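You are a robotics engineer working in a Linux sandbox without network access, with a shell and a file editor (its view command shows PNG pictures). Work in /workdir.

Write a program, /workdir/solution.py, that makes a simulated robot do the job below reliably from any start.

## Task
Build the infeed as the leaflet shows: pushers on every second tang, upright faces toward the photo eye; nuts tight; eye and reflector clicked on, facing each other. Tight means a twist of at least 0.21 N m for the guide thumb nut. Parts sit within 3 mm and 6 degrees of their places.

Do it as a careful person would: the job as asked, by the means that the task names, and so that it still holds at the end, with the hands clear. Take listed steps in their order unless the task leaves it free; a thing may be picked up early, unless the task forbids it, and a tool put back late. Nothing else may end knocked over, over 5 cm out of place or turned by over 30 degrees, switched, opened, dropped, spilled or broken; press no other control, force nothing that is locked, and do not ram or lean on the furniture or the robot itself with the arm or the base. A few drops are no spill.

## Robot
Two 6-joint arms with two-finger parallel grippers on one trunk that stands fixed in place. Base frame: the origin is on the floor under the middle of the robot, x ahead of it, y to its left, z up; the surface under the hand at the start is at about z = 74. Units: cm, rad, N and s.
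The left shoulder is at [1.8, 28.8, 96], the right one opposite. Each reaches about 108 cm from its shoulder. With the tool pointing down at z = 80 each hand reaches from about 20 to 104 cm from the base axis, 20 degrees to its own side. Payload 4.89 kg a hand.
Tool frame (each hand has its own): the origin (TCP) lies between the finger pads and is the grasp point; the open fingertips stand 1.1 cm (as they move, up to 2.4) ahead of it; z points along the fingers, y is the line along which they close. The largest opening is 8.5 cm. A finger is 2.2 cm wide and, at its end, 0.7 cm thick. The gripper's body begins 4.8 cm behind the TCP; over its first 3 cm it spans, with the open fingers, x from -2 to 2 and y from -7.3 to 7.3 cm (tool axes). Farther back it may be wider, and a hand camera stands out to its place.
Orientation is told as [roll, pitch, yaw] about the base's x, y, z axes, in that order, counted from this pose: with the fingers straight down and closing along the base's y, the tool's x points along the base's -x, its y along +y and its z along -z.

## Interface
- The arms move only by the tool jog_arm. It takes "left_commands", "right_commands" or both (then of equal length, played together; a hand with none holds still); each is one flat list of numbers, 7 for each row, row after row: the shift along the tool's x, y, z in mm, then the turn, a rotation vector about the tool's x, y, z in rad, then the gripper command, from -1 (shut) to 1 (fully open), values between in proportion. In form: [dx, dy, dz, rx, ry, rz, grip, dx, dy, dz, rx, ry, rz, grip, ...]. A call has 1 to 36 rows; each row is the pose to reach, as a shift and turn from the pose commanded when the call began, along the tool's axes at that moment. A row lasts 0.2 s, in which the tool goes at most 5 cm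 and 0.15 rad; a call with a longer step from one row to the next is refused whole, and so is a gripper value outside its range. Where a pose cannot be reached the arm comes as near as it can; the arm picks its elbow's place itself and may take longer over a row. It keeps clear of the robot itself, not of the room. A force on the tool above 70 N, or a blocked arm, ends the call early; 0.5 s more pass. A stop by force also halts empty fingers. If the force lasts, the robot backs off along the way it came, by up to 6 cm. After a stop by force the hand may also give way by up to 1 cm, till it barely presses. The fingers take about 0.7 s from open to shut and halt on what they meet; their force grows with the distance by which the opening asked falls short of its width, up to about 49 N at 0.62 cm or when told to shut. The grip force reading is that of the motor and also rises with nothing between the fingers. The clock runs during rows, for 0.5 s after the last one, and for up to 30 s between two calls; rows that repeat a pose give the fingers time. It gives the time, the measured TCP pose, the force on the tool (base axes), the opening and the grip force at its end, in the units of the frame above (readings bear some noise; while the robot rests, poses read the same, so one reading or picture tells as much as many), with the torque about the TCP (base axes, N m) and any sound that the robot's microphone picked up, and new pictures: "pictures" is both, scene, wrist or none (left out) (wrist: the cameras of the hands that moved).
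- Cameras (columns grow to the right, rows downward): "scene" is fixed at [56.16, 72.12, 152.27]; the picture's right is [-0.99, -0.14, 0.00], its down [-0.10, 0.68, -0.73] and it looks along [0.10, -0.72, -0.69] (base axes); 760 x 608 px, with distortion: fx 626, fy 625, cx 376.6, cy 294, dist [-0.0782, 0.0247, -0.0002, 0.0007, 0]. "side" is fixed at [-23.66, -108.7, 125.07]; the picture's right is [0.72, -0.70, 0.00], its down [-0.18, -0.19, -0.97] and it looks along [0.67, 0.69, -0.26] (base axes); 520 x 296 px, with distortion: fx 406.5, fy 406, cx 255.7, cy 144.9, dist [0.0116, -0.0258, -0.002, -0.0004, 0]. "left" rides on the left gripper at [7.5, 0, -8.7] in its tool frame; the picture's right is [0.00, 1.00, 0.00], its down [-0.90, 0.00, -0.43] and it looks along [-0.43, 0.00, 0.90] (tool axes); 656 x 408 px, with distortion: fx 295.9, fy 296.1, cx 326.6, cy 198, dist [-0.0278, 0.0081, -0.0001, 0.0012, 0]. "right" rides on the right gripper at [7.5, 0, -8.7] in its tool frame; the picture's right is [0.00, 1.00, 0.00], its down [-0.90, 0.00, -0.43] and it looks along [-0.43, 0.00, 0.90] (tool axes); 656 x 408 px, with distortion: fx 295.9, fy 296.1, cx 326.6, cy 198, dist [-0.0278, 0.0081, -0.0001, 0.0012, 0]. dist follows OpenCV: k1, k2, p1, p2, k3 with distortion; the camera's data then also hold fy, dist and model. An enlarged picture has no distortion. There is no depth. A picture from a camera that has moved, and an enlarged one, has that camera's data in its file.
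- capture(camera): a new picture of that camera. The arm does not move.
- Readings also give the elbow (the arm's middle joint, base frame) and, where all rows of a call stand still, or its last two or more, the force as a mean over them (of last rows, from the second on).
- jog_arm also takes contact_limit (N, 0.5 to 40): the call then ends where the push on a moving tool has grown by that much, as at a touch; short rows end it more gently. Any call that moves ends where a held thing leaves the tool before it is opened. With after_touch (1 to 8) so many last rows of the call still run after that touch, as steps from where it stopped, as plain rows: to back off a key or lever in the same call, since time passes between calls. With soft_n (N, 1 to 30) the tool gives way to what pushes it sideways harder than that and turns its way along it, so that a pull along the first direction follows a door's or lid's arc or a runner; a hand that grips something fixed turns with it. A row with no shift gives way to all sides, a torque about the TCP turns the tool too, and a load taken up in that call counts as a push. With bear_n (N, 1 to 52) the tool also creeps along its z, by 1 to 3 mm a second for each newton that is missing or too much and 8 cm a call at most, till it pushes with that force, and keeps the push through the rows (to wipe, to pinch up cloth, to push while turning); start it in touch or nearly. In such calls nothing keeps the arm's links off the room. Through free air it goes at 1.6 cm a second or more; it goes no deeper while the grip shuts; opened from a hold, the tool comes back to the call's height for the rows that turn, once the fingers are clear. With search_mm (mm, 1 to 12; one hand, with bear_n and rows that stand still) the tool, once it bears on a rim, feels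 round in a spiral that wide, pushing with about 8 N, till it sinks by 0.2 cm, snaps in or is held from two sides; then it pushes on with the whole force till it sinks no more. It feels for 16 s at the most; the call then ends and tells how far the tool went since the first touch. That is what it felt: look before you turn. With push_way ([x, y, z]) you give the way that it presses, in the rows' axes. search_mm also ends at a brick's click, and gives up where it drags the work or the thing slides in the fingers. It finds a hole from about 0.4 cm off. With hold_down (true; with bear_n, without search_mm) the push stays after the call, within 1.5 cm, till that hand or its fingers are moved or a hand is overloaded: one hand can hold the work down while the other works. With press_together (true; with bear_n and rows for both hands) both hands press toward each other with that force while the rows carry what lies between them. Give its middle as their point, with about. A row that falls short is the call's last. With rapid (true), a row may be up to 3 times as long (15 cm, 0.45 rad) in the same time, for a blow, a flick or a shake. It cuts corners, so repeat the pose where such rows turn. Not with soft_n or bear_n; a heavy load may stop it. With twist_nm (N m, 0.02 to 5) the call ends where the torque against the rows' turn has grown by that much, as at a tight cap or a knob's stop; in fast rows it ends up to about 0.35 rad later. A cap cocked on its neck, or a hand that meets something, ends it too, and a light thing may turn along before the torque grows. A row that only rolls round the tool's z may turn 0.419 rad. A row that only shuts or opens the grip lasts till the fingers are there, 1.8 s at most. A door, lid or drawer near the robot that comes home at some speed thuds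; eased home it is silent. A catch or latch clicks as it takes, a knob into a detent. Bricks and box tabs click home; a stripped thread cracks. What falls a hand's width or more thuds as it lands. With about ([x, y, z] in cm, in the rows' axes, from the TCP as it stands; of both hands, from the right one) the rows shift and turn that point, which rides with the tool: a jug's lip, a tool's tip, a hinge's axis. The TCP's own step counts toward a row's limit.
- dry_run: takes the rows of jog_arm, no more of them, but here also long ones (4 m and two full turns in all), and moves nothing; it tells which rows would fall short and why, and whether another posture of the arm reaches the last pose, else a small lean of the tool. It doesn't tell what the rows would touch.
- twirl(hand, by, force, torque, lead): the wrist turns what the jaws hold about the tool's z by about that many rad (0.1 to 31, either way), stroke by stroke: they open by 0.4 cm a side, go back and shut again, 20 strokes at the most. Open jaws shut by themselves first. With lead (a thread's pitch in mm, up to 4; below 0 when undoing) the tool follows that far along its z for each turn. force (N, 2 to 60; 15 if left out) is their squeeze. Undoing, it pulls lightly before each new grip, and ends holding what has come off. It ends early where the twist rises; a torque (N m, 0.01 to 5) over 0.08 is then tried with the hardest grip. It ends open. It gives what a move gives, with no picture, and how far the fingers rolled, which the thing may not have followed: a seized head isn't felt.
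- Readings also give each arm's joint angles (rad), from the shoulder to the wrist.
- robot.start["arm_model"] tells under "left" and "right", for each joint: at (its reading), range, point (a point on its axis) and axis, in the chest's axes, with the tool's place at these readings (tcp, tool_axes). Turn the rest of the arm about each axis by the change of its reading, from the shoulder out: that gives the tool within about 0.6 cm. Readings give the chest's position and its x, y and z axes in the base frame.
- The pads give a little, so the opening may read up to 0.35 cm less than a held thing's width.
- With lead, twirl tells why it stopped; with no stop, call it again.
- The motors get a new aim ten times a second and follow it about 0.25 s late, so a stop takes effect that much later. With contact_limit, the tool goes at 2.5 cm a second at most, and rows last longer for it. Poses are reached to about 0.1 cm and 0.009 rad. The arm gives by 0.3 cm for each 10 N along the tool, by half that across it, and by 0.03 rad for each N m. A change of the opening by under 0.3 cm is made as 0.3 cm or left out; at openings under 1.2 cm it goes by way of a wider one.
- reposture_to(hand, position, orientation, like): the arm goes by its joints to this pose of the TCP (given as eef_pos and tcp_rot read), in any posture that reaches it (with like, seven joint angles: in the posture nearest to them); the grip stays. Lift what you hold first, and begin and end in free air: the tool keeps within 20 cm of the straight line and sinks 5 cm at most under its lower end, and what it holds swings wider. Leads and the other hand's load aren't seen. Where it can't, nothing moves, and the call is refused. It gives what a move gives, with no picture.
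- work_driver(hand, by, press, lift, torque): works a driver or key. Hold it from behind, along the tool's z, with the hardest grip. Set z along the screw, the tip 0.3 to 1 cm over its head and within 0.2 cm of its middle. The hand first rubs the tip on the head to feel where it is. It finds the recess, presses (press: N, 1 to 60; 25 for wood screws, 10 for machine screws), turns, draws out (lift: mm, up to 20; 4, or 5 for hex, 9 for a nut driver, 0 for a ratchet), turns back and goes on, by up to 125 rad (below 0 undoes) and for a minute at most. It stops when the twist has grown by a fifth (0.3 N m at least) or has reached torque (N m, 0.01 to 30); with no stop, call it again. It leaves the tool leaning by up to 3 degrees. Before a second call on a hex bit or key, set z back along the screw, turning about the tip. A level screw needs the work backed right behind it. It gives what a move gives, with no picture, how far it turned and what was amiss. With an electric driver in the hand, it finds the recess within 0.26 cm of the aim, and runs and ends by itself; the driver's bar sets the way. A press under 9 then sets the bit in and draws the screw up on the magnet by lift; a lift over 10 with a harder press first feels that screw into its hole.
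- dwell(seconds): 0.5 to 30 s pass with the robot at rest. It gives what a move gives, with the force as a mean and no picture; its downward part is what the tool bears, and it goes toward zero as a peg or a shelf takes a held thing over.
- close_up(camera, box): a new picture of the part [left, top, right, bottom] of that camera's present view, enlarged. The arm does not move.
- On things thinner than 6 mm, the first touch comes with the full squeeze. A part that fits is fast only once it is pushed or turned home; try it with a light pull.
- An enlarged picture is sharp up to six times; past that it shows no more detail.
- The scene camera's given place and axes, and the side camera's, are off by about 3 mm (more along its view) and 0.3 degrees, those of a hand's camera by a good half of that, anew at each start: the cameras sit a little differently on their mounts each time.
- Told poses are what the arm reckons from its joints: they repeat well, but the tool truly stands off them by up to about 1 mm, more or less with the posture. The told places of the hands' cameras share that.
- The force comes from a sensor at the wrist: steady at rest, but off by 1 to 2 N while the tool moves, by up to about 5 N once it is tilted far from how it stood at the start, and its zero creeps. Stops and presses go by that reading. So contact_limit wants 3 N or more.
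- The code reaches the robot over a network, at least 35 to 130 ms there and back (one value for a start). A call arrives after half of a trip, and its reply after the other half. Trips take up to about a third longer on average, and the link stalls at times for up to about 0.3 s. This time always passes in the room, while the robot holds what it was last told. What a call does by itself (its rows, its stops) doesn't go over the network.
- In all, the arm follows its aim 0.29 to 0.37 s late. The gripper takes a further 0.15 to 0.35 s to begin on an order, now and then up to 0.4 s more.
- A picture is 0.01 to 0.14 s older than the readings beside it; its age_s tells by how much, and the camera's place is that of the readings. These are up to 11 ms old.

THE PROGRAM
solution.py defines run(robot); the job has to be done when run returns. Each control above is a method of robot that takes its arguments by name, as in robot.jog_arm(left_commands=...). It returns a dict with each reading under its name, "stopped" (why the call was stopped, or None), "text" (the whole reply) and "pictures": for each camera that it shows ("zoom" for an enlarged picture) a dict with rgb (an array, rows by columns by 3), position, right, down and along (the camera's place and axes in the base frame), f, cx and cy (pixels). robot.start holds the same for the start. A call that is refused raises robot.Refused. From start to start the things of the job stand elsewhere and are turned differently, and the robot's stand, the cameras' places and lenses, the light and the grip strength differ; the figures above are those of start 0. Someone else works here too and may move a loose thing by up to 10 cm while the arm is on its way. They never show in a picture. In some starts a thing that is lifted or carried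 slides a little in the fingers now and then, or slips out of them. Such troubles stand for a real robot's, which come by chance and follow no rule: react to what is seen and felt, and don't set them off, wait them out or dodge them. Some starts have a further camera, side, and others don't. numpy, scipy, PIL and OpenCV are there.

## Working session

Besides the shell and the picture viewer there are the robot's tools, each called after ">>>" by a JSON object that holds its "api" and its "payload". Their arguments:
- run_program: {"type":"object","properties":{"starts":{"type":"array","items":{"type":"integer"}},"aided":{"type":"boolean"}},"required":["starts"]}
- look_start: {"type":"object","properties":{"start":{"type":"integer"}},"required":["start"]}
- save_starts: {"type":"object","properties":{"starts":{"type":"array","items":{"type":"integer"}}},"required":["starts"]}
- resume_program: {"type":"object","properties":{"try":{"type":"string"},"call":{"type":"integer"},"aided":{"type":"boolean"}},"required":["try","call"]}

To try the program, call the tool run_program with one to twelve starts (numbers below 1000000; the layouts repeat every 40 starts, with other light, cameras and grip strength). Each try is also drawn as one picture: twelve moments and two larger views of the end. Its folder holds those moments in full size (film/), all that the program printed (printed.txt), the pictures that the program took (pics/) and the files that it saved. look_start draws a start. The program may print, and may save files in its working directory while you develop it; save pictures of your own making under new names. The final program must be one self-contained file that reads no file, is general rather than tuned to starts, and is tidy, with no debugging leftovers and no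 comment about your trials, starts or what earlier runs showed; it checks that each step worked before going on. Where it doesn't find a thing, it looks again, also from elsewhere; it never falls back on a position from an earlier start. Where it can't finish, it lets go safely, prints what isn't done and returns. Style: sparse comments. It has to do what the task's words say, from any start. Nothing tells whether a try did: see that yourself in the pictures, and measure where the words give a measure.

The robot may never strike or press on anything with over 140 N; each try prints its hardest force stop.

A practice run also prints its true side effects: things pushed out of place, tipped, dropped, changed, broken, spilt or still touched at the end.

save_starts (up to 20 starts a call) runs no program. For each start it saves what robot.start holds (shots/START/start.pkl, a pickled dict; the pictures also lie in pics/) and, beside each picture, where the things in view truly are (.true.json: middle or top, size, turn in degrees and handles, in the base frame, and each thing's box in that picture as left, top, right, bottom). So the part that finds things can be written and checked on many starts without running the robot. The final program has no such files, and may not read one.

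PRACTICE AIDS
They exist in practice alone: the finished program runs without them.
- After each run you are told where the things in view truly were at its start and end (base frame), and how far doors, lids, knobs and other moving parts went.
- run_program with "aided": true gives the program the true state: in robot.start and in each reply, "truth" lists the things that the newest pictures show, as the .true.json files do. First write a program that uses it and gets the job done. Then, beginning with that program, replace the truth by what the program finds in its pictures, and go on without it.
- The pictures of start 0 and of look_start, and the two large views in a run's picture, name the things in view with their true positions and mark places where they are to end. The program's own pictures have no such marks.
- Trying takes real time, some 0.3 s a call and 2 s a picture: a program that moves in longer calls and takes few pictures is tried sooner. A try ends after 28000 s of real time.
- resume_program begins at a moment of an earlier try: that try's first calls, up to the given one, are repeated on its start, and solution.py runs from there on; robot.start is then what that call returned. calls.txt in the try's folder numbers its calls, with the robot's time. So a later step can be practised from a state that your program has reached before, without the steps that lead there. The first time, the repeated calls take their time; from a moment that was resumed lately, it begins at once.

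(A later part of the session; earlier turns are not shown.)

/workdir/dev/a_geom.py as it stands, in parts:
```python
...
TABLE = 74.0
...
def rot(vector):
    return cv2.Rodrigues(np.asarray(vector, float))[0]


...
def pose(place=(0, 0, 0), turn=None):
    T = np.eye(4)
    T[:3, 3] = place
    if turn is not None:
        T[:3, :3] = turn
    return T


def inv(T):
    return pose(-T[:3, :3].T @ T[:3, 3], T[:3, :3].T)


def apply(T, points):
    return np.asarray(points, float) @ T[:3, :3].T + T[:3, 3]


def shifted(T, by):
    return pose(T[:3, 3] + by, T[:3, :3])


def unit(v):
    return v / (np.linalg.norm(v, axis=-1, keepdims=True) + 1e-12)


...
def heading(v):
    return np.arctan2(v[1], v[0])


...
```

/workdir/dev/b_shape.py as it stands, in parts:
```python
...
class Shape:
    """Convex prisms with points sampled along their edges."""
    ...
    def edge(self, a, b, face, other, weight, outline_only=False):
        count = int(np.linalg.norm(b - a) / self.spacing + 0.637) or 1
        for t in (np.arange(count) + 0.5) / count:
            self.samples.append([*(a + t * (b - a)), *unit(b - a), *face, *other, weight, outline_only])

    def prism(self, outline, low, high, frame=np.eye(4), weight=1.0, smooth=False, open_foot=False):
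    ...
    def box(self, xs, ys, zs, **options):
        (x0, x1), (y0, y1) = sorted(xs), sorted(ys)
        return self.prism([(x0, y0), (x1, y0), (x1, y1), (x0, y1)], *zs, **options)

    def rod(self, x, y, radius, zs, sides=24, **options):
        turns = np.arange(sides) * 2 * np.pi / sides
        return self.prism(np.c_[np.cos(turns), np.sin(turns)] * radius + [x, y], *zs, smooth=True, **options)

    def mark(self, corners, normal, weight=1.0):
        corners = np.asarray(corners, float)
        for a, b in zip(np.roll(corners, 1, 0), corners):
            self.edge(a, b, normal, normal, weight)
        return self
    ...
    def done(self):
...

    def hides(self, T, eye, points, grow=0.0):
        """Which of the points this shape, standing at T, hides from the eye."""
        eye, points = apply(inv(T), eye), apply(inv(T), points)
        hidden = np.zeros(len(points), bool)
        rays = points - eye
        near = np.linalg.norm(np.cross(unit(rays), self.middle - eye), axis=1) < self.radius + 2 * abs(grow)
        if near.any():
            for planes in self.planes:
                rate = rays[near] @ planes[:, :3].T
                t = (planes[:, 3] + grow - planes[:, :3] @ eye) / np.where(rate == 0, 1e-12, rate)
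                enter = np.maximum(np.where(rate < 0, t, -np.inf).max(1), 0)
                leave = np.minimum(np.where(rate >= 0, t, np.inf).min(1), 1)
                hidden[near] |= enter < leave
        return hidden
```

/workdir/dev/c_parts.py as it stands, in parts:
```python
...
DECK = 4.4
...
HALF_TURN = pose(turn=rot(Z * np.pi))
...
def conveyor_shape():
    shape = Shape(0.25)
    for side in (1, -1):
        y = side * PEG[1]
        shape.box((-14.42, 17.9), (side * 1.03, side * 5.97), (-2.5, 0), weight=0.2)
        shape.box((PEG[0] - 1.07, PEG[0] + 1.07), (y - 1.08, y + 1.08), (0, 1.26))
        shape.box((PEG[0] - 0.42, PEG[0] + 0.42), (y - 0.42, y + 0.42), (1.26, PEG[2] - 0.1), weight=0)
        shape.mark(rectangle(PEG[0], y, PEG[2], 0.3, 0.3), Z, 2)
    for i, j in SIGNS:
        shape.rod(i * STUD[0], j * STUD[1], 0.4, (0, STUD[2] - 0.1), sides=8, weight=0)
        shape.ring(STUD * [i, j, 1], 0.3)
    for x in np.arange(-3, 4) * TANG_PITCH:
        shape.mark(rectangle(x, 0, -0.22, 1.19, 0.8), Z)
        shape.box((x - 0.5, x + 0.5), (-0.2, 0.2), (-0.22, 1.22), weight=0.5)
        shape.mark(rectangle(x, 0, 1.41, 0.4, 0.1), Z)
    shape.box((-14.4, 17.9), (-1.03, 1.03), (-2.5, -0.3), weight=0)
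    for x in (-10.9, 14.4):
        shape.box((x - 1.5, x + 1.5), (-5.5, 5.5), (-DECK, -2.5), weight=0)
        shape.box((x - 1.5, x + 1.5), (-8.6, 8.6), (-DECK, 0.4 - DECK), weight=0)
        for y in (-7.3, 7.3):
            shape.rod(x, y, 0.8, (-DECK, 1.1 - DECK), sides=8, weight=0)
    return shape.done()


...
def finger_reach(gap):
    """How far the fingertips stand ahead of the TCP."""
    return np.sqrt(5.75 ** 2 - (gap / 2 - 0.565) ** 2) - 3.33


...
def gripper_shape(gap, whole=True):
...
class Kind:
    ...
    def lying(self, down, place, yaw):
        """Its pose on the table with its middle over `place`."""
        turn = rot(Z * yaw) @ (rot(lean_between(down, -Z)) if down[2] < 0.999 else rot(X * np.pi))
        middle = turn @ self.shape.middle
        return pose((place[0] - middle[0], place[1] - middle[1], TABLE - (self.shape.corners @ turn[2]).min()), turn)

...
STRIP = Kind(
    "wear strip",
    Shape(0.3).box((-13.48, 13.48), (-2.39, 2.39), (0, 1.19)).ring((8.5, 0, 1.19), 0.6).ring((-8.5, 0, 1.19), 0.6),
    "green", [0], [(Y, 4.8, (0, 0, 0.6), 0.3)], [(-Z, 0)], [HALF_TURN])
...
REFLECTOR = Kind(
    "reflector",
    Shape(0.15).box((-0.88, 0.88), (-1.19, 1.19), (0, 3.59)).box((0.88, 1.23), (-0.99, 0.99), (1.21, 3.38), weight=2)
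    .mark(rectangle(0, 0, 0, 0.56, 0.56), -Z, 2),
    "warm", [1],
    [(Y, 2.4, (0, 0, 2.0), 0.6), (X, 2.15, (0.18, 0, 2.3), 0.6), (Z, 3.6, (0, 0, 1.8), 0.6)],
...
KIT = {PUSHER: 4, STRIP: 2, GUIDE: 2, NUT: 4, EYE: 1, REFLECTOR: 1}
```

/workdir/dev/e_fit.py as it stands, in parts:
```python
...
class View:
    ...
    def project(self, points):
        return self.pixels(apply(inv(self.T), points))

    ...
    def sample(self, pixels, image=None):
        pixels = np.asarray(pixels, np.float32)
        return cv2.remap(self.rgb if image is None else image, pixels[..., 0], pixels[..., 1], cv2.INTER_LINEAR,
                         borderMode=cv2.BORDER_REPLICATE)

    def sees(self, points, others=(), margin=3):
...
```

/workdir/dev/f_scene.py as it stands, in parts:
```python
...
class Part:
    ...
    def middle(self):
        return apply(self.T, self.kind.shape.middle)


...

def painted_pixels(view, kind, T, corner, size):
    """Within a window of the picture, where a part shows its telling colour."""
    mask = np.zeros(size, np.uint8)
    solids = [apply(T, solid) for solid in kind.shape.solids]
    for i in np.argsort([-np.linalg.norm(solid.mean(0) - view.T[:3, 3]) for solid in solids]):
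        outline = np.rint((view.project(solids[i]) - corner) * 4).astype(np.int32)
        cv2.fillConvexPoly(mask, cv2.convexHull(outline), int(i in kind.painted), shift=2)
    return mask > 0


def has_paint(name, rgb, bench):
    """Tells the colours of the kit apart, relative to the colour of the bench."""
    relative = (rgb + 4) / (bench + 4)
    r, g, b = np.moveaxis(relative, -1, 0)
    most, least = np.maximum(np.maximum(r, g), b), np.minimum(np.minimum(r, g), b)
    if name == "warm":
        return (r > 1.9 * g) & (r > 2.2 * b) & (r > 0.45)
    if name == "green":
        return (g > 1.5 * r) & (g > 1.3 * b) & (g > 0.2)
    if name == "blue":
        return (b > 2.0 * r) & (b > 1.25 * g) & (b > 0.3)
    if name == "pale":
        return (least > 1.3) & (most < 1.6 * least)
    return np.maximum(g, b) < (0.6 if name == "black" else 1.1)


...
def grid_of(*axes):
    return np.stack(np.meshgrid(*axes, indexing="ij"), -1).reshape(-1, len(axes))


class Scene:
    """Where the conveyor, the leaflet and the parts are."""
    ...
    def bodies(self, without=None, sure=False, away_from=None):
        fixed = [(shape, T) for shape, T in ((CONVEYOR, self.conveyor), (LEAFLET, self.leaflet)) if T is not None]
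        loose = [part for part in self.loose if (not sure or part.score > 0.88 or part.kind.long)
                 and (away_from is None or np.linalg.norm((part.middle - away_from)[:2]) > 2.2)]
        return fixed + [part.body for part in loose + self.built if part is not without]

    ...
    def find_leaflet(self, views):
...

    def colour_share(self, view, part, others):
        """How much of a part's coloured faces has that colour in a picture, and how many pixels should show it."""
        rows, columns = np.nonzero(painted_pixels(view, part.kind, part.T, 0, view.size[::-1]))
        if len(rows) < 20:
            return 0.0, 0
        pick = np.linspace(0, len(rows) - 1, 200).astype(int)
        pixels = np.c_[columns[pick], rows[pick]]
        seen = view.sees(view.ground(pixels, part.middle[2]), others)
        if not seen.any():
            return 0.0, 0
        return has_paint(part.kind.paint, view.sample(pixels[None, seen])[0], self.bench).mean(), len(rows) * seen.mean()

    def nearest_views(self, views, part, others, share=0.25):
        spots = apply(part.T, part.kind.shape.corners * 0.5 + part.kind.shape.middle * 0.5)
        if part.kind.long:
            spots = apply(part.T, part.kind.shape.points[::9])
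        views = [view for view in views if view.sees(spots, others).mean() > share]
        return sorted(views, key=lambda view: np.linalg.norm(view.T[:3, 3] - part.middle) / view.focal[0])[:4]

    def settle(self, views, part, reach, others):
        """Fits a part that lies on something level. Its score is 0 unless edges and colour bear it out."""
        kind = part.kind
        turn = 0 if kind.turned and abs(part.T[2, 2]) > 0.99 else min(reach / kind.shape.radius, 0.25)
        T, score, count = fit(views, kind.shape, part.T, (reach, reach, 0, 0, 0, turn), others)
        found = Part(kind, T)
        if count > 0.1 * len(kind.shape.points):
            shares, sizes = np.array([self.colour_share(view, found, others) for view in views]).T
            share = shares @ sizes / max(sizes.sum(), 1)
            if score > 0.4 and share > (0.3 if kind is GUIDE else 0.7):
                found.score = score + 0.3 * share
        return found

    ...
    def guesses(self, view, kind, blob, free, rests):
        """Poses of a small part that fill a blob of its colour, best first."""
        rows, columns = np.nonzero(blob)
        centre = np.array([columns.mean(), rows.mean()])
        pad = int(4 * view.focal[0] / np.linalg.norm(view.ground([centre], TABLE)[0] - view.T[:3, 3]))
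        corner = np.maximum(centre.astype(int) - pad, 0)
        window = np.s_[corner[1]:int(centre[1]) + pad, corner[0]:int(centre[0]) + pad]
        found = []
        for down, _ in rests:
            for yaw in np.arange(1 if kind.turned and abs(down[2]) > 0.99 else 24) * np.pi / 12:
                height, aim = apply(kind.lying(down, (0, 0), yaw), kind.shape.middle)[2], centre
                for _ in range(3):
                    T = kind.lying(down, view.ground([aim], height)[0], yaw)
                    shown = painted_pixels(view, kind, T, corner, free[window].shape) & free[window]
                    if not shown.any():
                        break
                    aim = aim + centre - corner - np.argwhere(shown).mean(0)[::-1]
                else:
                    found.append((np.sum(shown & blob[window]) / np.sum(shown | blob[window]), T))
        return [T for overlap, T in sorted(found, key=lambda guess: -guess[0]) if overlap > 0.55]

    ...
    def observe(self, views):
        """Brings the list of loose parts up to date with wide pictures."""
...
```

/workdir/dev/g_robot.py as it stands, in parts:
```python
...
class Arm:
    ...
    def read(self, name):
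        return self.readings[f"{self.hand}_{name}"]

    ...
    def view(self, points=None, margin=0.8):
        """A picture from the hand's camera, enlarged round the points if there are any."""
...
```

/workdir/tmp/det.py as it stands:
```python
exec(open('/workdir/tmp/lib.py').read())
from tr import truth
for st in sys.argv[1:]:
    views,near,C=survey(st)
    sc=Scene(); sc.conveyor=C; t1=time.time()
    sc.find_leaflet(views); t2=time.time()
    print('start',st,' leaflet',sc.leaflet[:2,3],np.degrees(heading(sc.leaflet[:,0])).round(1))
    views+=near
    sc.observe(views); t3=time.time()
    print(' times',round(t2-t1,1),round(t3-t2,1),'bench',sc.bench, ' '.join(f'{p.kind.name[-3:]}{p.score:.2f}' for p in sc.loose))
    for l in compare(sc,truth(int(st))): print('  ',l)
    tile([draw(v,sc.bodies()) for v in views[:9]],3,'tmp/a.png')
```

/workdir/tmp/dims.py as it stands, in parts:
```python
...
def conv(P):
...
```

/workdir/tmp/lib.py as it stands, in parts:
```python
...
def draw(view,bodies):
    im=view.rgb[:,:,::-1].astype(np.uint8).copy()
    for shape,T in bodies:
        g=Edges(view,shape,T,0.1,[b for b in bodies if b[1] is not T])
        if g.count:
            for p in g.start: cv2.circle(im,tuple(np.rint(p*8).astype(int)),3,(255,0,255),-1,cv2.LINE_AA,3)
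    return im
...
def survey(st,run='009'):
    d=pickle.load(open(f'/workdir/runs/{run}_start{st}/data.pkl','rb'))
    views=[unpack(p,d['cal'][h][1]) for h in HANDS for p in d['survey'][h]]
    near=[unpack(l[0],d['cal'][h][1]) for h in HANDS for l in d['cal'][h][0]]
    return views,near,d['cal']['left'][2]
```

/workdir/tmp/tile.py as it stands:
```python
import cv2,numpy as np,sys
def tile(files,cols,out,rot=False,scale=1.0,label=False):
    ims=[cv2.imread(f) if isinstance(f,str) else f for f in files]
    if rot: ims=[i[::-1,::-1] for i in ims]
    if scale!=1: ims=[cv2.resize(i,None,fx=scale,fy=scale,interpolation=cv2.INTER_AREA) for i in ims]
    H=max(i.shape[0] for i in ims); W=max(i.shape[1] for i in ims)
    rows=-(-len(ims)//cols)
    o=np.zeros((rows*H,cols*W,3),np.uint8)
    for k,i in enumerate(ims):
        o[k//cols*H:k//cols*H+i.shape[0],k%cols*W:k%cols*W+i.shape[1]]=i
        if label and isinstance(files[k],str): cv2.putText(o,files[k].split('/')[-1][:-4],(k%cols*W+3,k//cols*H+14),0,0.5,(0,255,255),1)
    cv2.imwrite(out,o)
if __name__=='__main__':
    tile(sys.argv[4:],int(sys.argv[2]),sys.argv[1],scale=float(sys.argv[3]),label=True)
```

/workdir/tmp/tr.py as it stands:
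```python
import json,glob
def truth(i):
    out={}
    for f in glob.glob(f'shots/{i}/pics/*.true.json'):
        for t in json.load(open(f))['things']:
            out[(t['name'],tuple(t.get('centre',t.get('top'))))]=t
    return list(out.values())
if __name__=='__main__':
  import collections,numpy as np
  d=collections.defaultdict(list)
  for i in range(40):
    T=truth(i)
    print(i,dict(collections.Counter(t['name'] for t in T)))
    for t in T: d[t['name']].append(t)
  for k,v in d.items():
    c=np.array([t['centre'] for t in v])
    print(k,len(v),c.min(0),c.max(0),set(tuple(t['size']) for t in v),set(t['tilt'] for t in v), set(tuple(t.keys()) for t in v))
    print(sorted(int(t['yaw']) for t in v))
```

View /workdir/tmp/a.png

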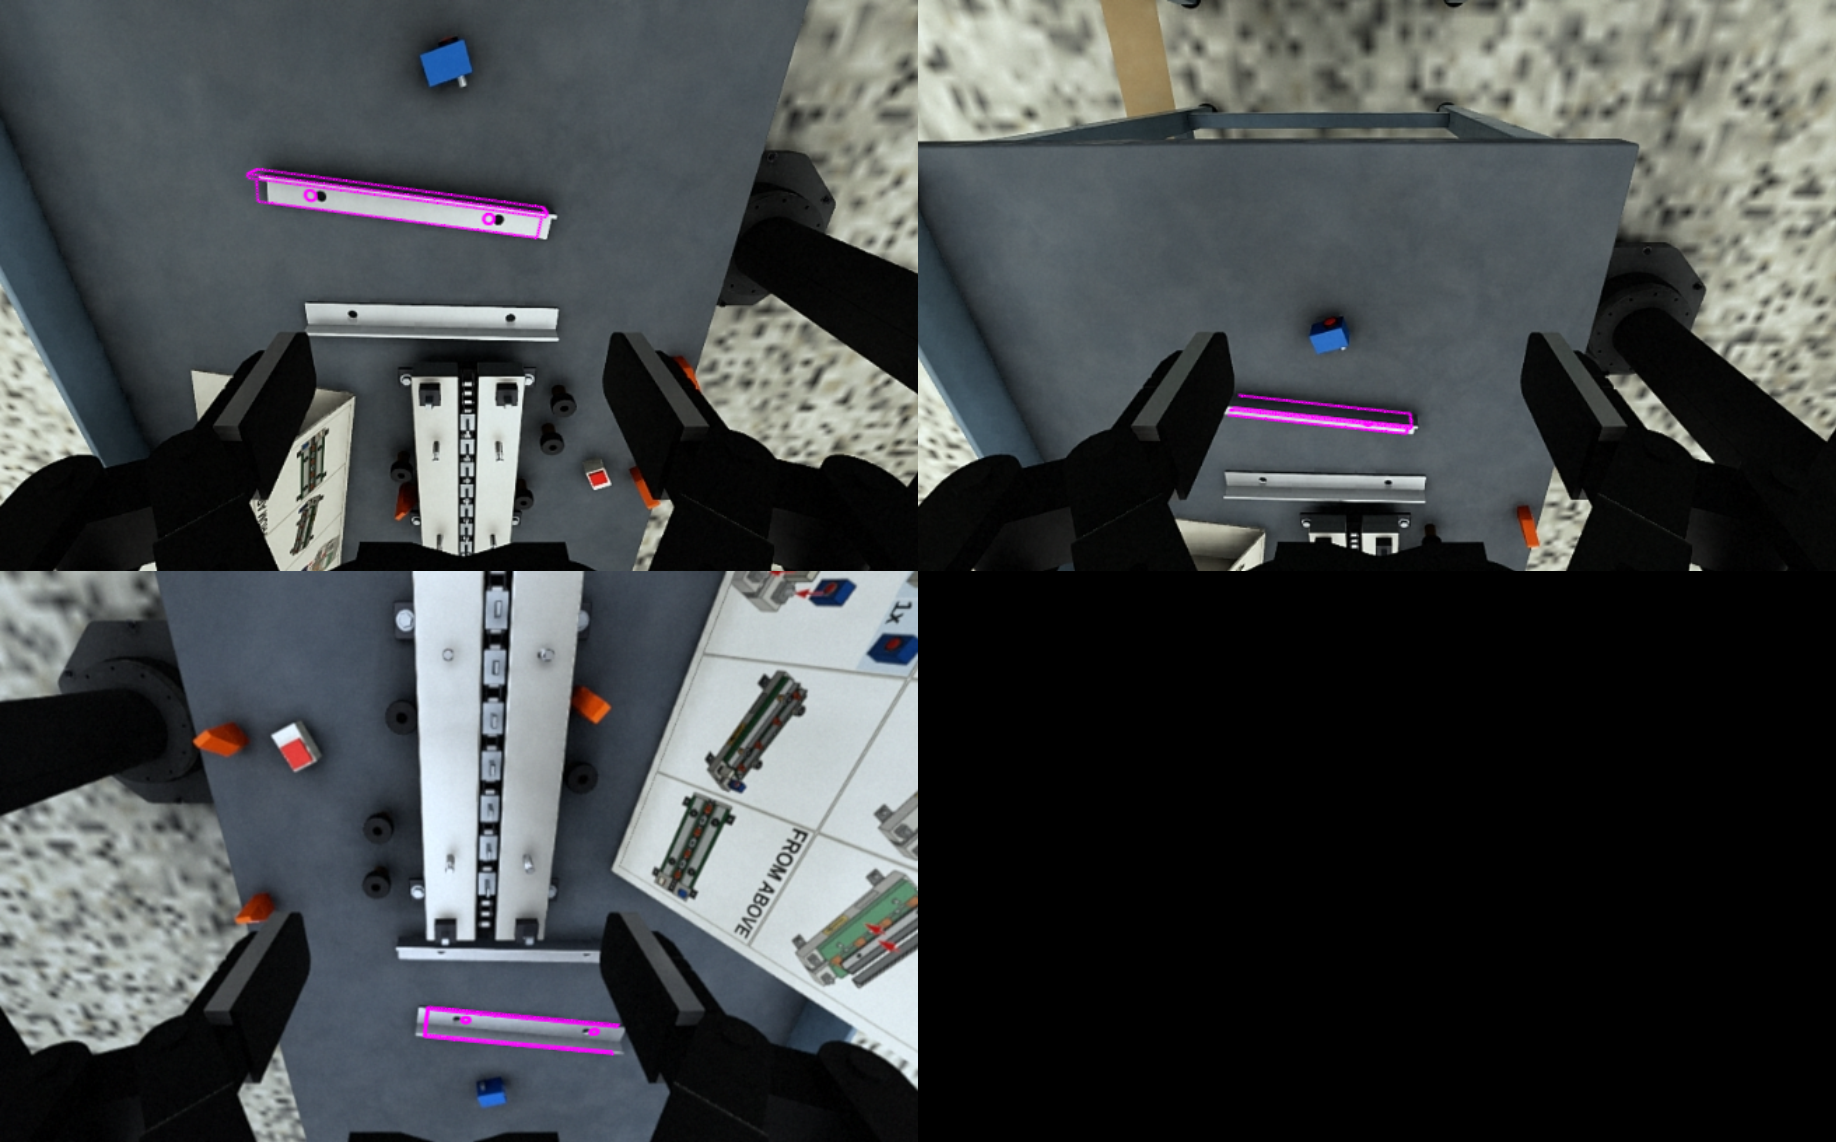

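```bash
cd /workdir && python - <<'E'
s=open('dev/b_shape.py').read()
s=s.replace('''        count = int(np.linalg.norm(b - a) / self.spacing + 0.637) or 1
''','''        length = np.linalg.norm(b - a)
        count, weight = int(length / self.spacing + 0.637) or 1, weight * (0.3 if length > 20 else 1)
''')
a=s.index("    def hides(")
s=s[:a]+'''    def hits(self, T, eye, points, grow=0.0):
        """For each solid and each ray from the eye through a point: where it enters, as a share of the way there."""
        eye, points = apply(inv(T), eye), apply(inv(T), points)
        entries = np.full((len(self.planes), len(points)), np.inf)
        rays = points - eye
        near = np.linalg.norm(np.cross(unit(rays), self.middle - eye), axis=1) < self.radius + 2 * grow
        for entry, planes in zip(entries, self.planes if near.any() else ()):
            rate = rays[near] @ planes[:, :3].T
            t = (planes[:, 3] + grow - planes[:, :3] @ eye) / np.where(rate == 0, 1e-12, rate)
            enter = np.maximum(np.where(rate < 0, t, -np.inf).max(1), 0)
            entry[near] = np.where(enter < np.where(rate >= 0, t, np.inf).min(1), enter, np.inf)
        return entries

    def hides(self, T, eye, points, grow=0.0):
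        return self.hits(T, eye, points, grow).min(0) < 1


'''
s=s.replace('''        return self.prism(np.c_[np.cos(turns), np.sin(turns)] * radius + [x, y], *zs, smooth=True, **options)
''','''        self.prism(np.c_[np.cos(turns), np.sin(turns)] * radius + [x, y], *zs, smooth=True, **options)
        if radius > 1:
            frame, half = self.boxes.pop()
            self.boxes += [(frame @ pose(turn=rot(Z * k * np.pi / 4)), half * [1, 0.41, 1]) for k in range(4)]
        return self
''')
open('dev/b_shape.py','w').write(s)
s=open('dev/c_parts.py').read()
s=s.replace("(-2.5, 0), weight=0.2)","(-2.5, 0), weight=0.4)")
open('dev/c_parts.py','w').write(s)
s=open('dev/f_scene.py').read()
a=s.index("def painted_pixels("); b=s.index("def has_paint(")
s=s[:a]+s[b:]
a=s.index("    def colour_share("); b=s.index("    def nearest_views(")
s=s[:a]+'''    def colours(self, view, part, others):
        """For rays that should meet the coloured faces of a part: whether the picture has that colour there."""
        shape, eye = part.kind.shape, view.T[:3, 3]
        steps = np.linspace(-0.9, 0.9, 7)
        inner = apply(part.T, shape.middle + grid_of(steps, steps, steps) * np.ptp(shape.corners, axis=0) / 2)
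        entries = shape.hits(part.T, eye, inner)
        met = np.isfinite(entries.min(0)) & np.isin(entries.argmin(0), part.kind.painted)
        points = eye + (inner[met] - eye) * (entries.min(0)[met, None] - 0.005)
        points = points[view.sees(points, others)]
        if not len(points):
            return np.zeros(0, bool)
        return has_paint(part.kind.paint, view.sample(view.project(points)[None])[0], self.bench)

'''+s[b:]
s=s.replace('''            shares, sizes = np.array([self.colour_share(view, found, others) for view in views]).T
            share = shares @ sizes / max(sizes.sum(), 1)
''','''            matches = np.concatenate([self.colours(view, found, others) for view in views])
            share = (matches.sum() + 8) / (len(matches) + 10)
''')
s=s.replace('''                    shown = painted_pixels(view, kind, T, corner, free[window].shape) & free[window]
''','''                    shown = np.zeros(free[window].shape, np.uint8)
                    for i in kind.painted:
                        outline = np.rint((view.project(apply(T, kind.shape.solids[i])) - corner) * 4)
                        cv2.fillConvexPoly(shown, cv2.convexHull(outline.astype(np.int32)), 1, shift=2)
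                    shown = (shown > 0) & free[window]
''')
open('dev/f_scene.py','w').write(s)
E
export OMP_NUM_THREADS=1; (python tmp/det.py 25 19 16 9 13 > tmp/o1 &  python tmp/det.py 5 6 27 32 17 >tmp/o2; wait); cat tmp/o1 tmp/o2
```

```text
start 25  leaflet [113.8    1.92] -88.0
 times 0.4 3.9 bench [70. 74. 72.] eye1.00 her1.11 her1.08 her0.98 tor1.09 her0.98 rip1.03 rip1.04 ide1.00 ide0.86 nut1.05 nut1.03 nut1.05 nut0.86
start 19  leaflet [107.85  14.61] -95.4
 times 0.3 3.8 bench [93. 98. 97.] eye1.05 her1.06 her1.09 her1.06 her1.15 tor0.97 rip1.05 rip1.04 ide0.92 ide0.94 nut1.05 nut1.11 nut1.03 nut1.11
start 16  leaflet [104.2    5.96] -100.0
 times 0.3 4.1 bench [91. 91. 82.] eye1.00 her1.10 her1.12 her1.12 her1.15 rip1.16 rip1.13 ide0.94 ide1.02 nut1.15 nut1.13 nut1.09 nut1.17
   MISS reflector [52.1, -9.3]
start 9  leaflet [107.34   0.91] -95.0
 times 0.3 3.7 bench [84. 89. 90.] eye1.04 her1.04 her0.96 her1.03 her1.07 tor0.97 rip1.04 rip1.00 ide1.01 ide0.81 nut1.09 nut1.05 nut1.02 nut1.05
start 13  leaflet [95.59 14.36] -85.1
 times 0.3 3.8 bench [87. 92. 92.] eye0.88 her0.94 her1.03 her1.09 tor1.01 her1.09 rip1.09 rip0.98 ide1.03 ide0.92 nut1.02 nut1.02 nut1.02 nut1.07
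start 5  leaflet [107.69 -11.63] -86.6
 times 0.4 4.3 bench [103. 100.  96.] eye0.98 her1.07 her0.99 her1.03 her0.95 tor0.92 rip1.01 rip1.05 ide0.87 ide1.02 nut1.10 nut1.06 nut1.04 nut1.06
start 6  leaflet [99.41 21.54] -80.6
 times 0.3 4.0 bench [79. 89. 90.] eye1.00 her1.03 her1.04 her1.12 her1.05 tor1.01 rip1.09 rip1.05 ide0.88 ide0.88 nut1.03 nut1.04 nut1.06 nut1.04
start 27  leaflet [105.68  23.7 ] -89.8
 times 0.3 3.7 bench [97. 93. 85.] eye0.97 her1.01 her1.12 her1.04 her0.99 tor0.98 rip1.00 rip1.12 ide1.06 ide0.90 nut1.12 nut0.89 nut1.06 nut1.12
start 32  leaflet [104.57  11.9 ] -87.6
 times 0.3 3.8 bench [89. 90. 93.] eye0.91 her1.01 her1.06 her1.04 tor0.94 her1.05 rip0.96 rip1.00 ide0.85 ide0.85 nut1.06 nut1.00 nut1.11 nut1.00
start 17  leaflet [105.47  13.54] -100.5
 times 0.3 3.5 bench [72. 81. 87.] eye1.09 her1.09 her0.98 her1.04 tor1.05 her1.01 rip1.07 rip1.07 ide1.02 ide0.86 nut1.08 nut1.08 nut0.91 nut1.06
```

```bash
cd /workdir && cat > tmp/d2.py <<'E'
exec(open('/workdir/tmp/lib.py').read())
views,near,C=survey(16); sc=Scene(); sc.conveyor=C; sc.find_leaflet(views); views+=near; sc.observe(views)
T=REFLECTOR.lying(-X,[52.1,-9.3],0); T=REFLECTOR.lying(-X,[52.1,-9.3],np.radians(30)-heading(T[:3,2]))
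o=sc.bodies(); nv=sc.nearest_views(views,Part(REFLECTOR,T),o); p=sc.settle(nv,Part(REFLECTOR,T),.35,o); print(p.score,[sc.colours(v,p,o).mean() for v in nv])
ims=[]
for v in nv:
    c=v.project(p.middle[None])[0]; f=lambda im:cv2.resize(cv2.getRectSubPix(im,(70,70),tuple(map(float,c))),None,fx=5,fy=5,interpolation=cv2.INTER_NEAREST)
    ims+=[f(draw(v,[p.body])),f(cv2.cvtColor(has_paint('warm',v.rgb,sc.bench).astype(np.uint8)*255,cv2.COLOR_GRAY2BGR))]
tile(ims,4,'tmp/a.png')
E
python tmp/d2.py
```

```text
0.0 [np.float64(0.35064935064935066), np.float64(0.24242424242424243), np.float64(0.9314285714285714), np.float64(0.8057142857142857)]
```

View /workdir/tmp/a.png

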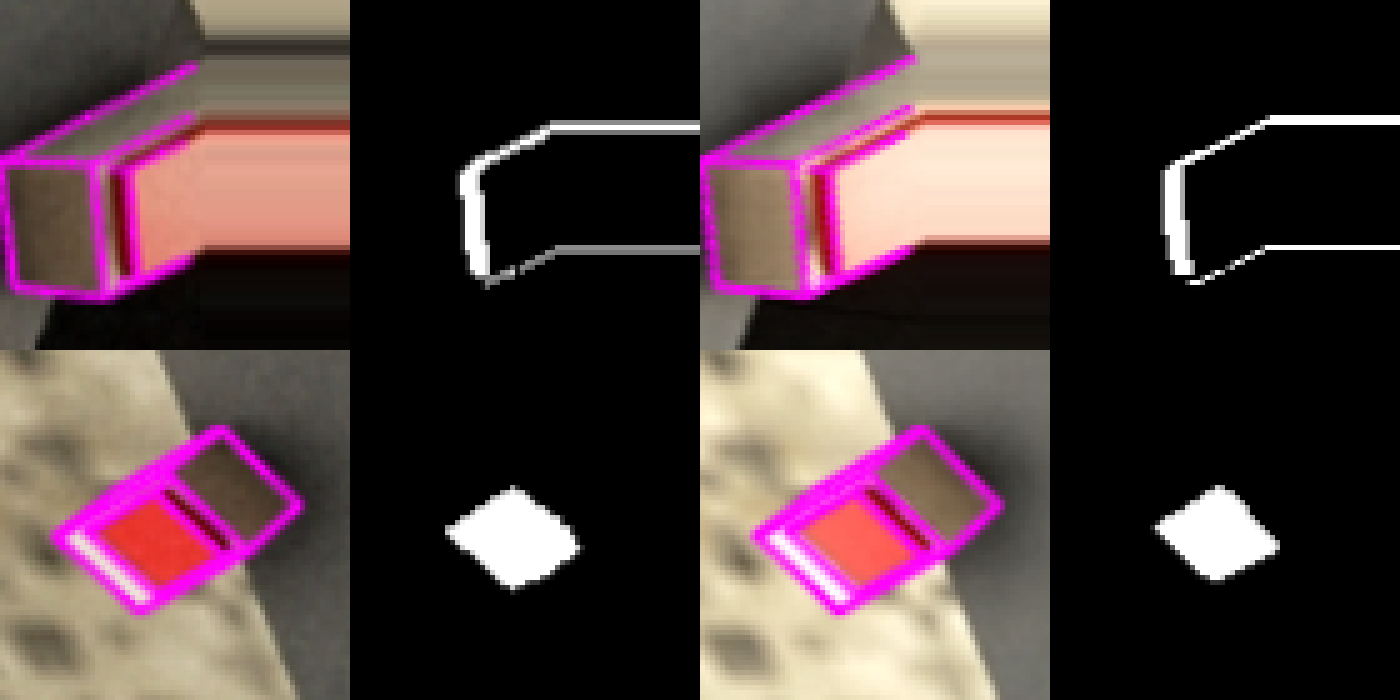

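```bash
cd /workdir && python - <<'E'
s=open('dev/f_scene.py').read()
s=s.replace('''        return has_paint(part.kind.paint, view.sample(view.project(points)[None])[0], self.bench)
''','''        rgb = view.sample(view.project(points)[None])[0]
        matches = has_paint(part.kind.paint, rgb, self.bench)
        glare = np.all(rgb > 1.15 * self.bench, 1)
        return matches[matches | ~glare]
''')
open('dev/f_scene.py','w').write(s)
E
cat > dev/h_plan.py <<'E'
# ---------------------------------------------------------------- planning grasps

SAFE = TABLE + DECK + 6.2
BENCH = Shape(1.0).box((-63.3, 66.7), (-26.8, 43), (-DECK - 3, -DECK), weight=0).done()
SURROUNDINGS = (Shape(1.0).box((-64, -33), (21.5, 43), (-DECK, 9.5 - DECK), weight=0)
                .box((-64, 67), (41, 50), (-DECK, 80), weight=0).done())


class Room:
    """Boxes round all that must not be hit."""

    def __init__(self, bodies):
        self.frames = np.concatenate([T @ shape.frames for shape, T in bodies])
        self.halves = np.concatenate([shape.halves for shape, _ in bodies])
        self.extents = np.einsum("nij,nj->ni", np.abs(self.frames[:, :3, :3]), self.halves)

    def clearance(self, shape, T, enough=1.0):
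        """A lower bound on the distance to a shape; negative where they overlap."""
        frames = T @ shape.frames
        extents = np.einsum("nij,nj->ni", np.abs(frames[:, :3, :3]), shape.halves)
        apart = self.frames[None, :, :3, 3] - frames[:, None, :3, 3]
        i, j = np.nonzero(np.all(np.abs(apart) < extents[:, None] + self.extents + enough, 2))
        if not len(i):
            return enough
        mine, theirs = frames[i, :3, :3].swapaxes(1, 2), self.frames[j, :3, :3].swapaxes(1, 2)
        crossed = unit(np.cross(mine[:, :, None], theirs[:, None]).reshape(-1, 9, 3))
        axes = np.concatenate([mine, theirs, crossed], 1)
        gaps = (np.abs(axes @ apart[i, j, :, None]) - np.abs(axes @ mine.swapaxes(1, 2)) @ shape.halves[i, :, None]
                - np.abs(axes @ theirs.swapaxes(1, 2)) @ self.halves[j, :, None])[..., 0]
        gaps[np.linalg.norm(axes, axis=2) < 0.9] = -np.inf
        return min(gaps.max(1).min(), enough)


class Grasp:
    """A pose of the tool in a part's frame."""

    def __init__(self, G, width, cost, offset):
        self.G, self.width, self.cost, self.offset = G, width, cost, offset


@functools.lru_cache(maxsize=None)
def grasps_for(kind):
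    found = []
    for rank, (closing, width, point, depth) in enumerate(kind.grips):
        own = Room([(kind.shape, np.eye(4))])
        level = -Z if abs(closing[2]) < 0.5 else X
        turns = np.radians([0, 4, -4, 8, -8, 14, -14, 22, -22, 30, -30, 38, -38] + [] * kind.long)
        if not kind.long:
            turns = np.r_[turns, np.radians(np.arange(45, 316, 7.5))]
        offsets = [0, 0.9, -0.9, 4, -4, 7, -7, 10, -10, 12, -12] if kind.long else [0]
        spins = np.arange(12) * np.pi / 12 if kind.turned else [0]
        for turn, offset, less in itertools.product(turns, offsets, (0, 0.3, 0.6)):
            along = rot(closing * turn) @ level
            tcp = point + offset * X + along * (depth - less - finger_reach(width))
            G = pose(tcp, np.column_stack([np.cross(closing, along), closing, along]))
            if less > 2 * abs(np.sin(turn)) + 0.35 * (not kind.long) or \
                    own.clearance(gripper_shape(round(width + 0.3, 1)), G) < 0.05:
                continue
            for spin, flip in itertools.product(spins, (np.eye(4), HALF_TURN)):
                found.append(Grasp(pose(turn=rot(Z * spin)) @ G @ flip, width,
                                   0.6 * rank + 1.5 * less + 0.25 * abs(offset), offset))
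    return found


def lean_of(T):
    return np.arccos(np.clip(-T[2, 2], -1, 1))


def backed(T, by):
    return shifted(T, -by * T[:3, 2])


class Stop:
    """How an arm takes or leaves a part: the tool's pose, its opening, and the way the part slides clear."""

    def __init__(self, tool, opening, slide, cost):
        self.tool, self.opening, self.slide, self.cost = tool, opening, slide, cost


class Move:
    def __init__(self, arm, part, grasp, pick, target, place, final):
        self.arm, self.part, self.grasp, self.pick = arm, part, grasp, pick
        self.target, self.place, self.final = target, place, final
        self.cost = grasp.cost + pick.cost + place.cost


class Planner:
    """Finds the cheapest way to bring one part to one of its places, by way of the bench if need be."""

    def __init__(self, scene, arms, part):
        self.scene, self.arms, self.part, self.kind = scene, arms, part, part.kind
        things = scene.bodies(part) + [(SURROUNDINGS, scene.conveyor)]
        self.things, self.room = Room(things), Room(things + [(BENCH, scene.conveyor)])
        self.grasps = grasps_for(self.kind)
        self.frames = np.array([grasp.G for grasp in self.grasps])

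    def slides(self, T):
        """Level shifts after which a part lying at T can be lifted."""
        shape = self.kind.shape
        start = min(self.things.clearance(shape, shifted(T, 0.3 * Z)), 0.15) - 0.02
        ways = [np.zeros(3)] + [rot(Z * k * np.pi / 4)[0] * length for length in (0.6, 1.2, 2, 3) for k in range(8)]
        free = (way for way in ways
                if all(self.things.clearance(shape, shifted(T, way * t + 0.3 * Z)) > start for t in (0.3, 0.6))
                and all(self.things.clearance(shape, shifted(T, way + up * Z)) > 0.1 for up in np.arange(0.3, 7, 0.8)))
        return list(itertools.islice(free, 4))

    def stop(self, arm, grasp, T, slides=(np.zeros(3),), final=False):
        tool = T @ grasp.G
        closed = gripper_shape(round(grasp.width, 1))
        if final and self.kind is STRIP:
            tool = shifted(tool, Z * max(TABLE + DECK + 1.6 - apply(tool, closed.corners)[:, 2].min(), 0))
        spare = min(arm.kin.spare(pose_) for pose_ in (tool, shifted(tool, 3 * Z)))
        if spare < 0.4 or self.room.clearance(closed, tool) < 0.12:
            return None
        best = None
        for extra in (1.6, 1.0, 0.6):
            opening = round(grasp.width + extra, 1)
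            shape = gripper_shape(opening)
            room = min(self.things.clearance(shape, backed(tool, by)) for by in (0, 1, 2.5, 5, 8))
            margin = min(room, extra / 2)
            if room > 0.08 and (not best or margin > best[0]):
                best = margin, opening
            if room >= extra / 2:
                break
        slide = next((way for way in slides if arm.kin.spare(shifted(tool, way + 3 * Z)) > 0.3 and all(
            self.things.clearance(closed, shifted(tool, way + up * Z)) > 0.1 for up in (0.3, 1.5, 3, 6))), None)
        if not best or slide is None:
            return None
        cost = (6 if final else 2) * lean_of(tool) + 3 * max(0.6 - best[0], 0) + 0.3 * max(2.5 - spare, 0)
        return Stop(tool, best[1], slide, cost + 0.3 * np.linalg.norm(slide))

    def stops(self, T, final=False, keys=None):
        """The ways to take or leave the part at T, by arm and grasp."""
        tools = T @ self.frames
        usable = (np.abs(tools[:, 2, 1]) < 0.1 + 0.2 * (not final and self.kind.turned)) & \
                 (tools[:, 2, 2] < -np.cos(0.4 if final else 1.0))
        if final:
            usable &= [abs(grasp.offset) < 1 for grasp in self.grasps]
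        if final and self.kind.turned:
            usable &= tools[:, 2, 2] < -np.cos(0.15)
        slides = self.slides(T) if T is self.part.T else [np.zeros(3)]
        found = {}
        for arm, i in itertools.product(self.arms, np.flatnonzero(usable)) if keys is None else keys:
            stop = usable[i] and self.stop(arm, self.grasps[i], T, slides, final)
            if stop:
                found[arm, i] = stop
        return found

    def moves(self, picks, target, places, final):
        return [Move(arm, self.part, self.grasps[i], picks[arm, i], target, places[arm, i], final)
                for arm, i in picks if (arm, i) in places]
E
python - <<'E'
exec(open('/workdir/tmp/lib.py').read())
for k in KIT:
    t=time.time(); print(k.name,len(grasps_for(k)),time.time()-t)
E
```

```text
Traceback (most recent call last):
  File "<stdin>", line 3, in <module>
  File "<string>", line 972, in grasps_for
TypeError: can't multiply sequence by non-int of type 'numpy.bool'
```

```bash
cd /workdir && ls dev && sed -i 's/ + \[\] \* kind.long)/)/' dev/h_plan.py && python - <<'E'
exec(open('/workdir/tmp/lib.py').read())
for k in KIT:
    t=time.time(); print(k.name,len(grasps_for(k)),round(time.time()-t,2))
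E
export OMP_NUM_THREADS=1; python tmp/det.py 16; python - <<'E'
import sys; sys.path.insert(0,'/workdir/tmp')
import os; os.chdir('/workdir')
from tr import truth
import collections,pickle
for i in range(40):
    c=collections.Counter(t['name'] for t in truth(i))
    if sum(c[k] for k in ('chain pusher','wear strip','side guide','guide thumb nut','photo eye','reflector'))!=14: print(i,dict(c))
print(pickle.load(open('tmp/conv.pkl','rb')))
print({t['name'] for i in range(40) for t in truth(i)})
E
```

```text
a_geom.py
b_shape.py
base0.py
c_parts.py
d_kin.py
e_fit.py
f_scene.py
g_robot.py
h_plan.py
x_explore.py
pusher 562 0.04
wear strip 594 0.04
side guide 418 0.04
thumb nut 3504 0.06
photo eye 876 0.06
reflector 876 0.06
start 16  leaflet [104.2    5.96] -100.0
 times 0.4 3.8 bench [91. 91. 82.] eye1.00 her1.10 her1.12 her1.13 her1.15 tor1.04 rip1.16 rip1.13 ide0.95 ide1.02 nut1.15 nut1.13 nut1.09 nut1.17
{0: (np.float64(74.00000000000048), np.float64(-1.599999999999028), np.float64(0.0)), 1: (np.float64(78.80000000000055), np.float64(3.0000000000010374), np.float64(0.0)), 2: (np.float64(84.20000000000063), np.float64(6.800000000001091), np.float64(0.0)), 3: (np.float64(74.00000000000048), np.float64(7.000000000001094), np.float64(0.0)), 4: (np.float64(74.00000000000048), np.float64(-2.3999999999990393), np.float64(0.0)), 5: (np.float64(79.00000000000055), np.float64(-6.799999999999102), np.float64(0.0)), 6: (np.float64(73.60000000000048), np.float64(17.000000000001236), np.float64(0.0)), 7: (np.float64(79.20000000000056), np.float64(1.6000000000010175), np.float64(0.0)), 8: (np.float64(74.00000000000048), np.float64(6.800000000001091), np.float64(0.0)), 9: (np.float64(79.20000000000056), np.float64(1.8000000000010203), np.float64(0.0)), 10: (np.float64(83.60000000000062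), np.float64(3.0000000000010374), np.float64(0.0)), 11: (np.float64(79.60000000000056), np.float64(8.80000000000112), np.float64(0.0)), 12: (np.float64(84.00000000000063), np.float64(12.000000000001165), np.float64(0.0)), 13: (np.float64(74.00000000000048), np.float64(7.800000000001106), np.float64(1.0)), 14: (np.float64(74.20000000000049), np.float64(-3.3999999999990536), np.float64(0.0)), 15: (np.float64(74.20000000000049), np.float64(-2.999999999999048), np.float64(0.0)), 16: (np.float64(78.60000000000055), np.float64(1.8000000000010203), np.float64(0.0)), 17: (np.float64(79.00000000000055), np.float64(8.80000000000112), np.float64(0.0)), 18: (np.float64(78.60000000000055), np.float64(17.000000000001236), np.float64(0.0)), 19: (np.float64(79.20000000000056), np.float64(11.800000000001162), np.float64(0.0)), 20: (np.float64(74.00000000000048), np.float64(16.800000000001234), np.float64(0.0)), 21: (np.float64(74.00000000000048), np.float64(11.800000000001162), np.float64(0.0)), 22: (np.float64(73.80000000000048), np.float64(11.60000000000116), np.float64(0.0)), 23: (np.float64(84.00000000000063), np.float64(13.600000000001188), np.float64(0.0)), 24: (np.float64(74.00000000000048), np.float64(-0.7999999999990166), np.float64(0.0)), 25: (np.float64(88.8000000000007), np.float64(1.8000000000010203), np.float64(0.0)), 26: (np.float64(78.40000000000055), np.float64(16.60000000000123), np.float64(0.0)), 27: (np.float64(79.40000000000056), np.float64(22.80000000000132), np.float64(1.0)), 28: (np.float64(83.80000000000062), np.float64(-1.7999999999990308), np.float64(0.0)), 29: (np.float64(74.00000000000048), np.float64(-2.999999999999048), np.float64(0.0)), 30: (np.float64(73.80000000000048), np.float64(-2.799999999999045), np.float64(0.0)), 31: (np.float64(83.60000000000062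), np.float64(2.000000000001023), np.float64(0.0)), 32: (np.float64(79.20000000000056), np.float64(12.000000000001165), np.float64(0.0)), 33: (np.float64(84.20000000000063), np.float64(-1.9999999999990337), np.float64(0.0)), 34: (np.float64(74.00000000000048), np.float64(11.60000000000116), np.float64(0.0)), 35: (np.float64(73.80000000000048), np.float64(6.6000000000010886), np.float64(0.0)), 36: (np.float64(74.00000000000048), np.float64(16.800000000001234), np.float64(0.0)), 37: (np.float64(79.00000000000055), np.float64(-7.799999999999116), np.float64(0.0)), 38: (np.float64(78.60000000000055), np.float64(17.000000000001236), np.float64(0.0)), 39: (np.float64(74.20000000000049), np.float64(19.200000000001268), np.float64(0.0))}
{'reflector', 'side guide', 'leaflet', 'chain pusher', 'photo eye', 'infeed kit box', 'guide thumb nut', 'wear strip'}
```

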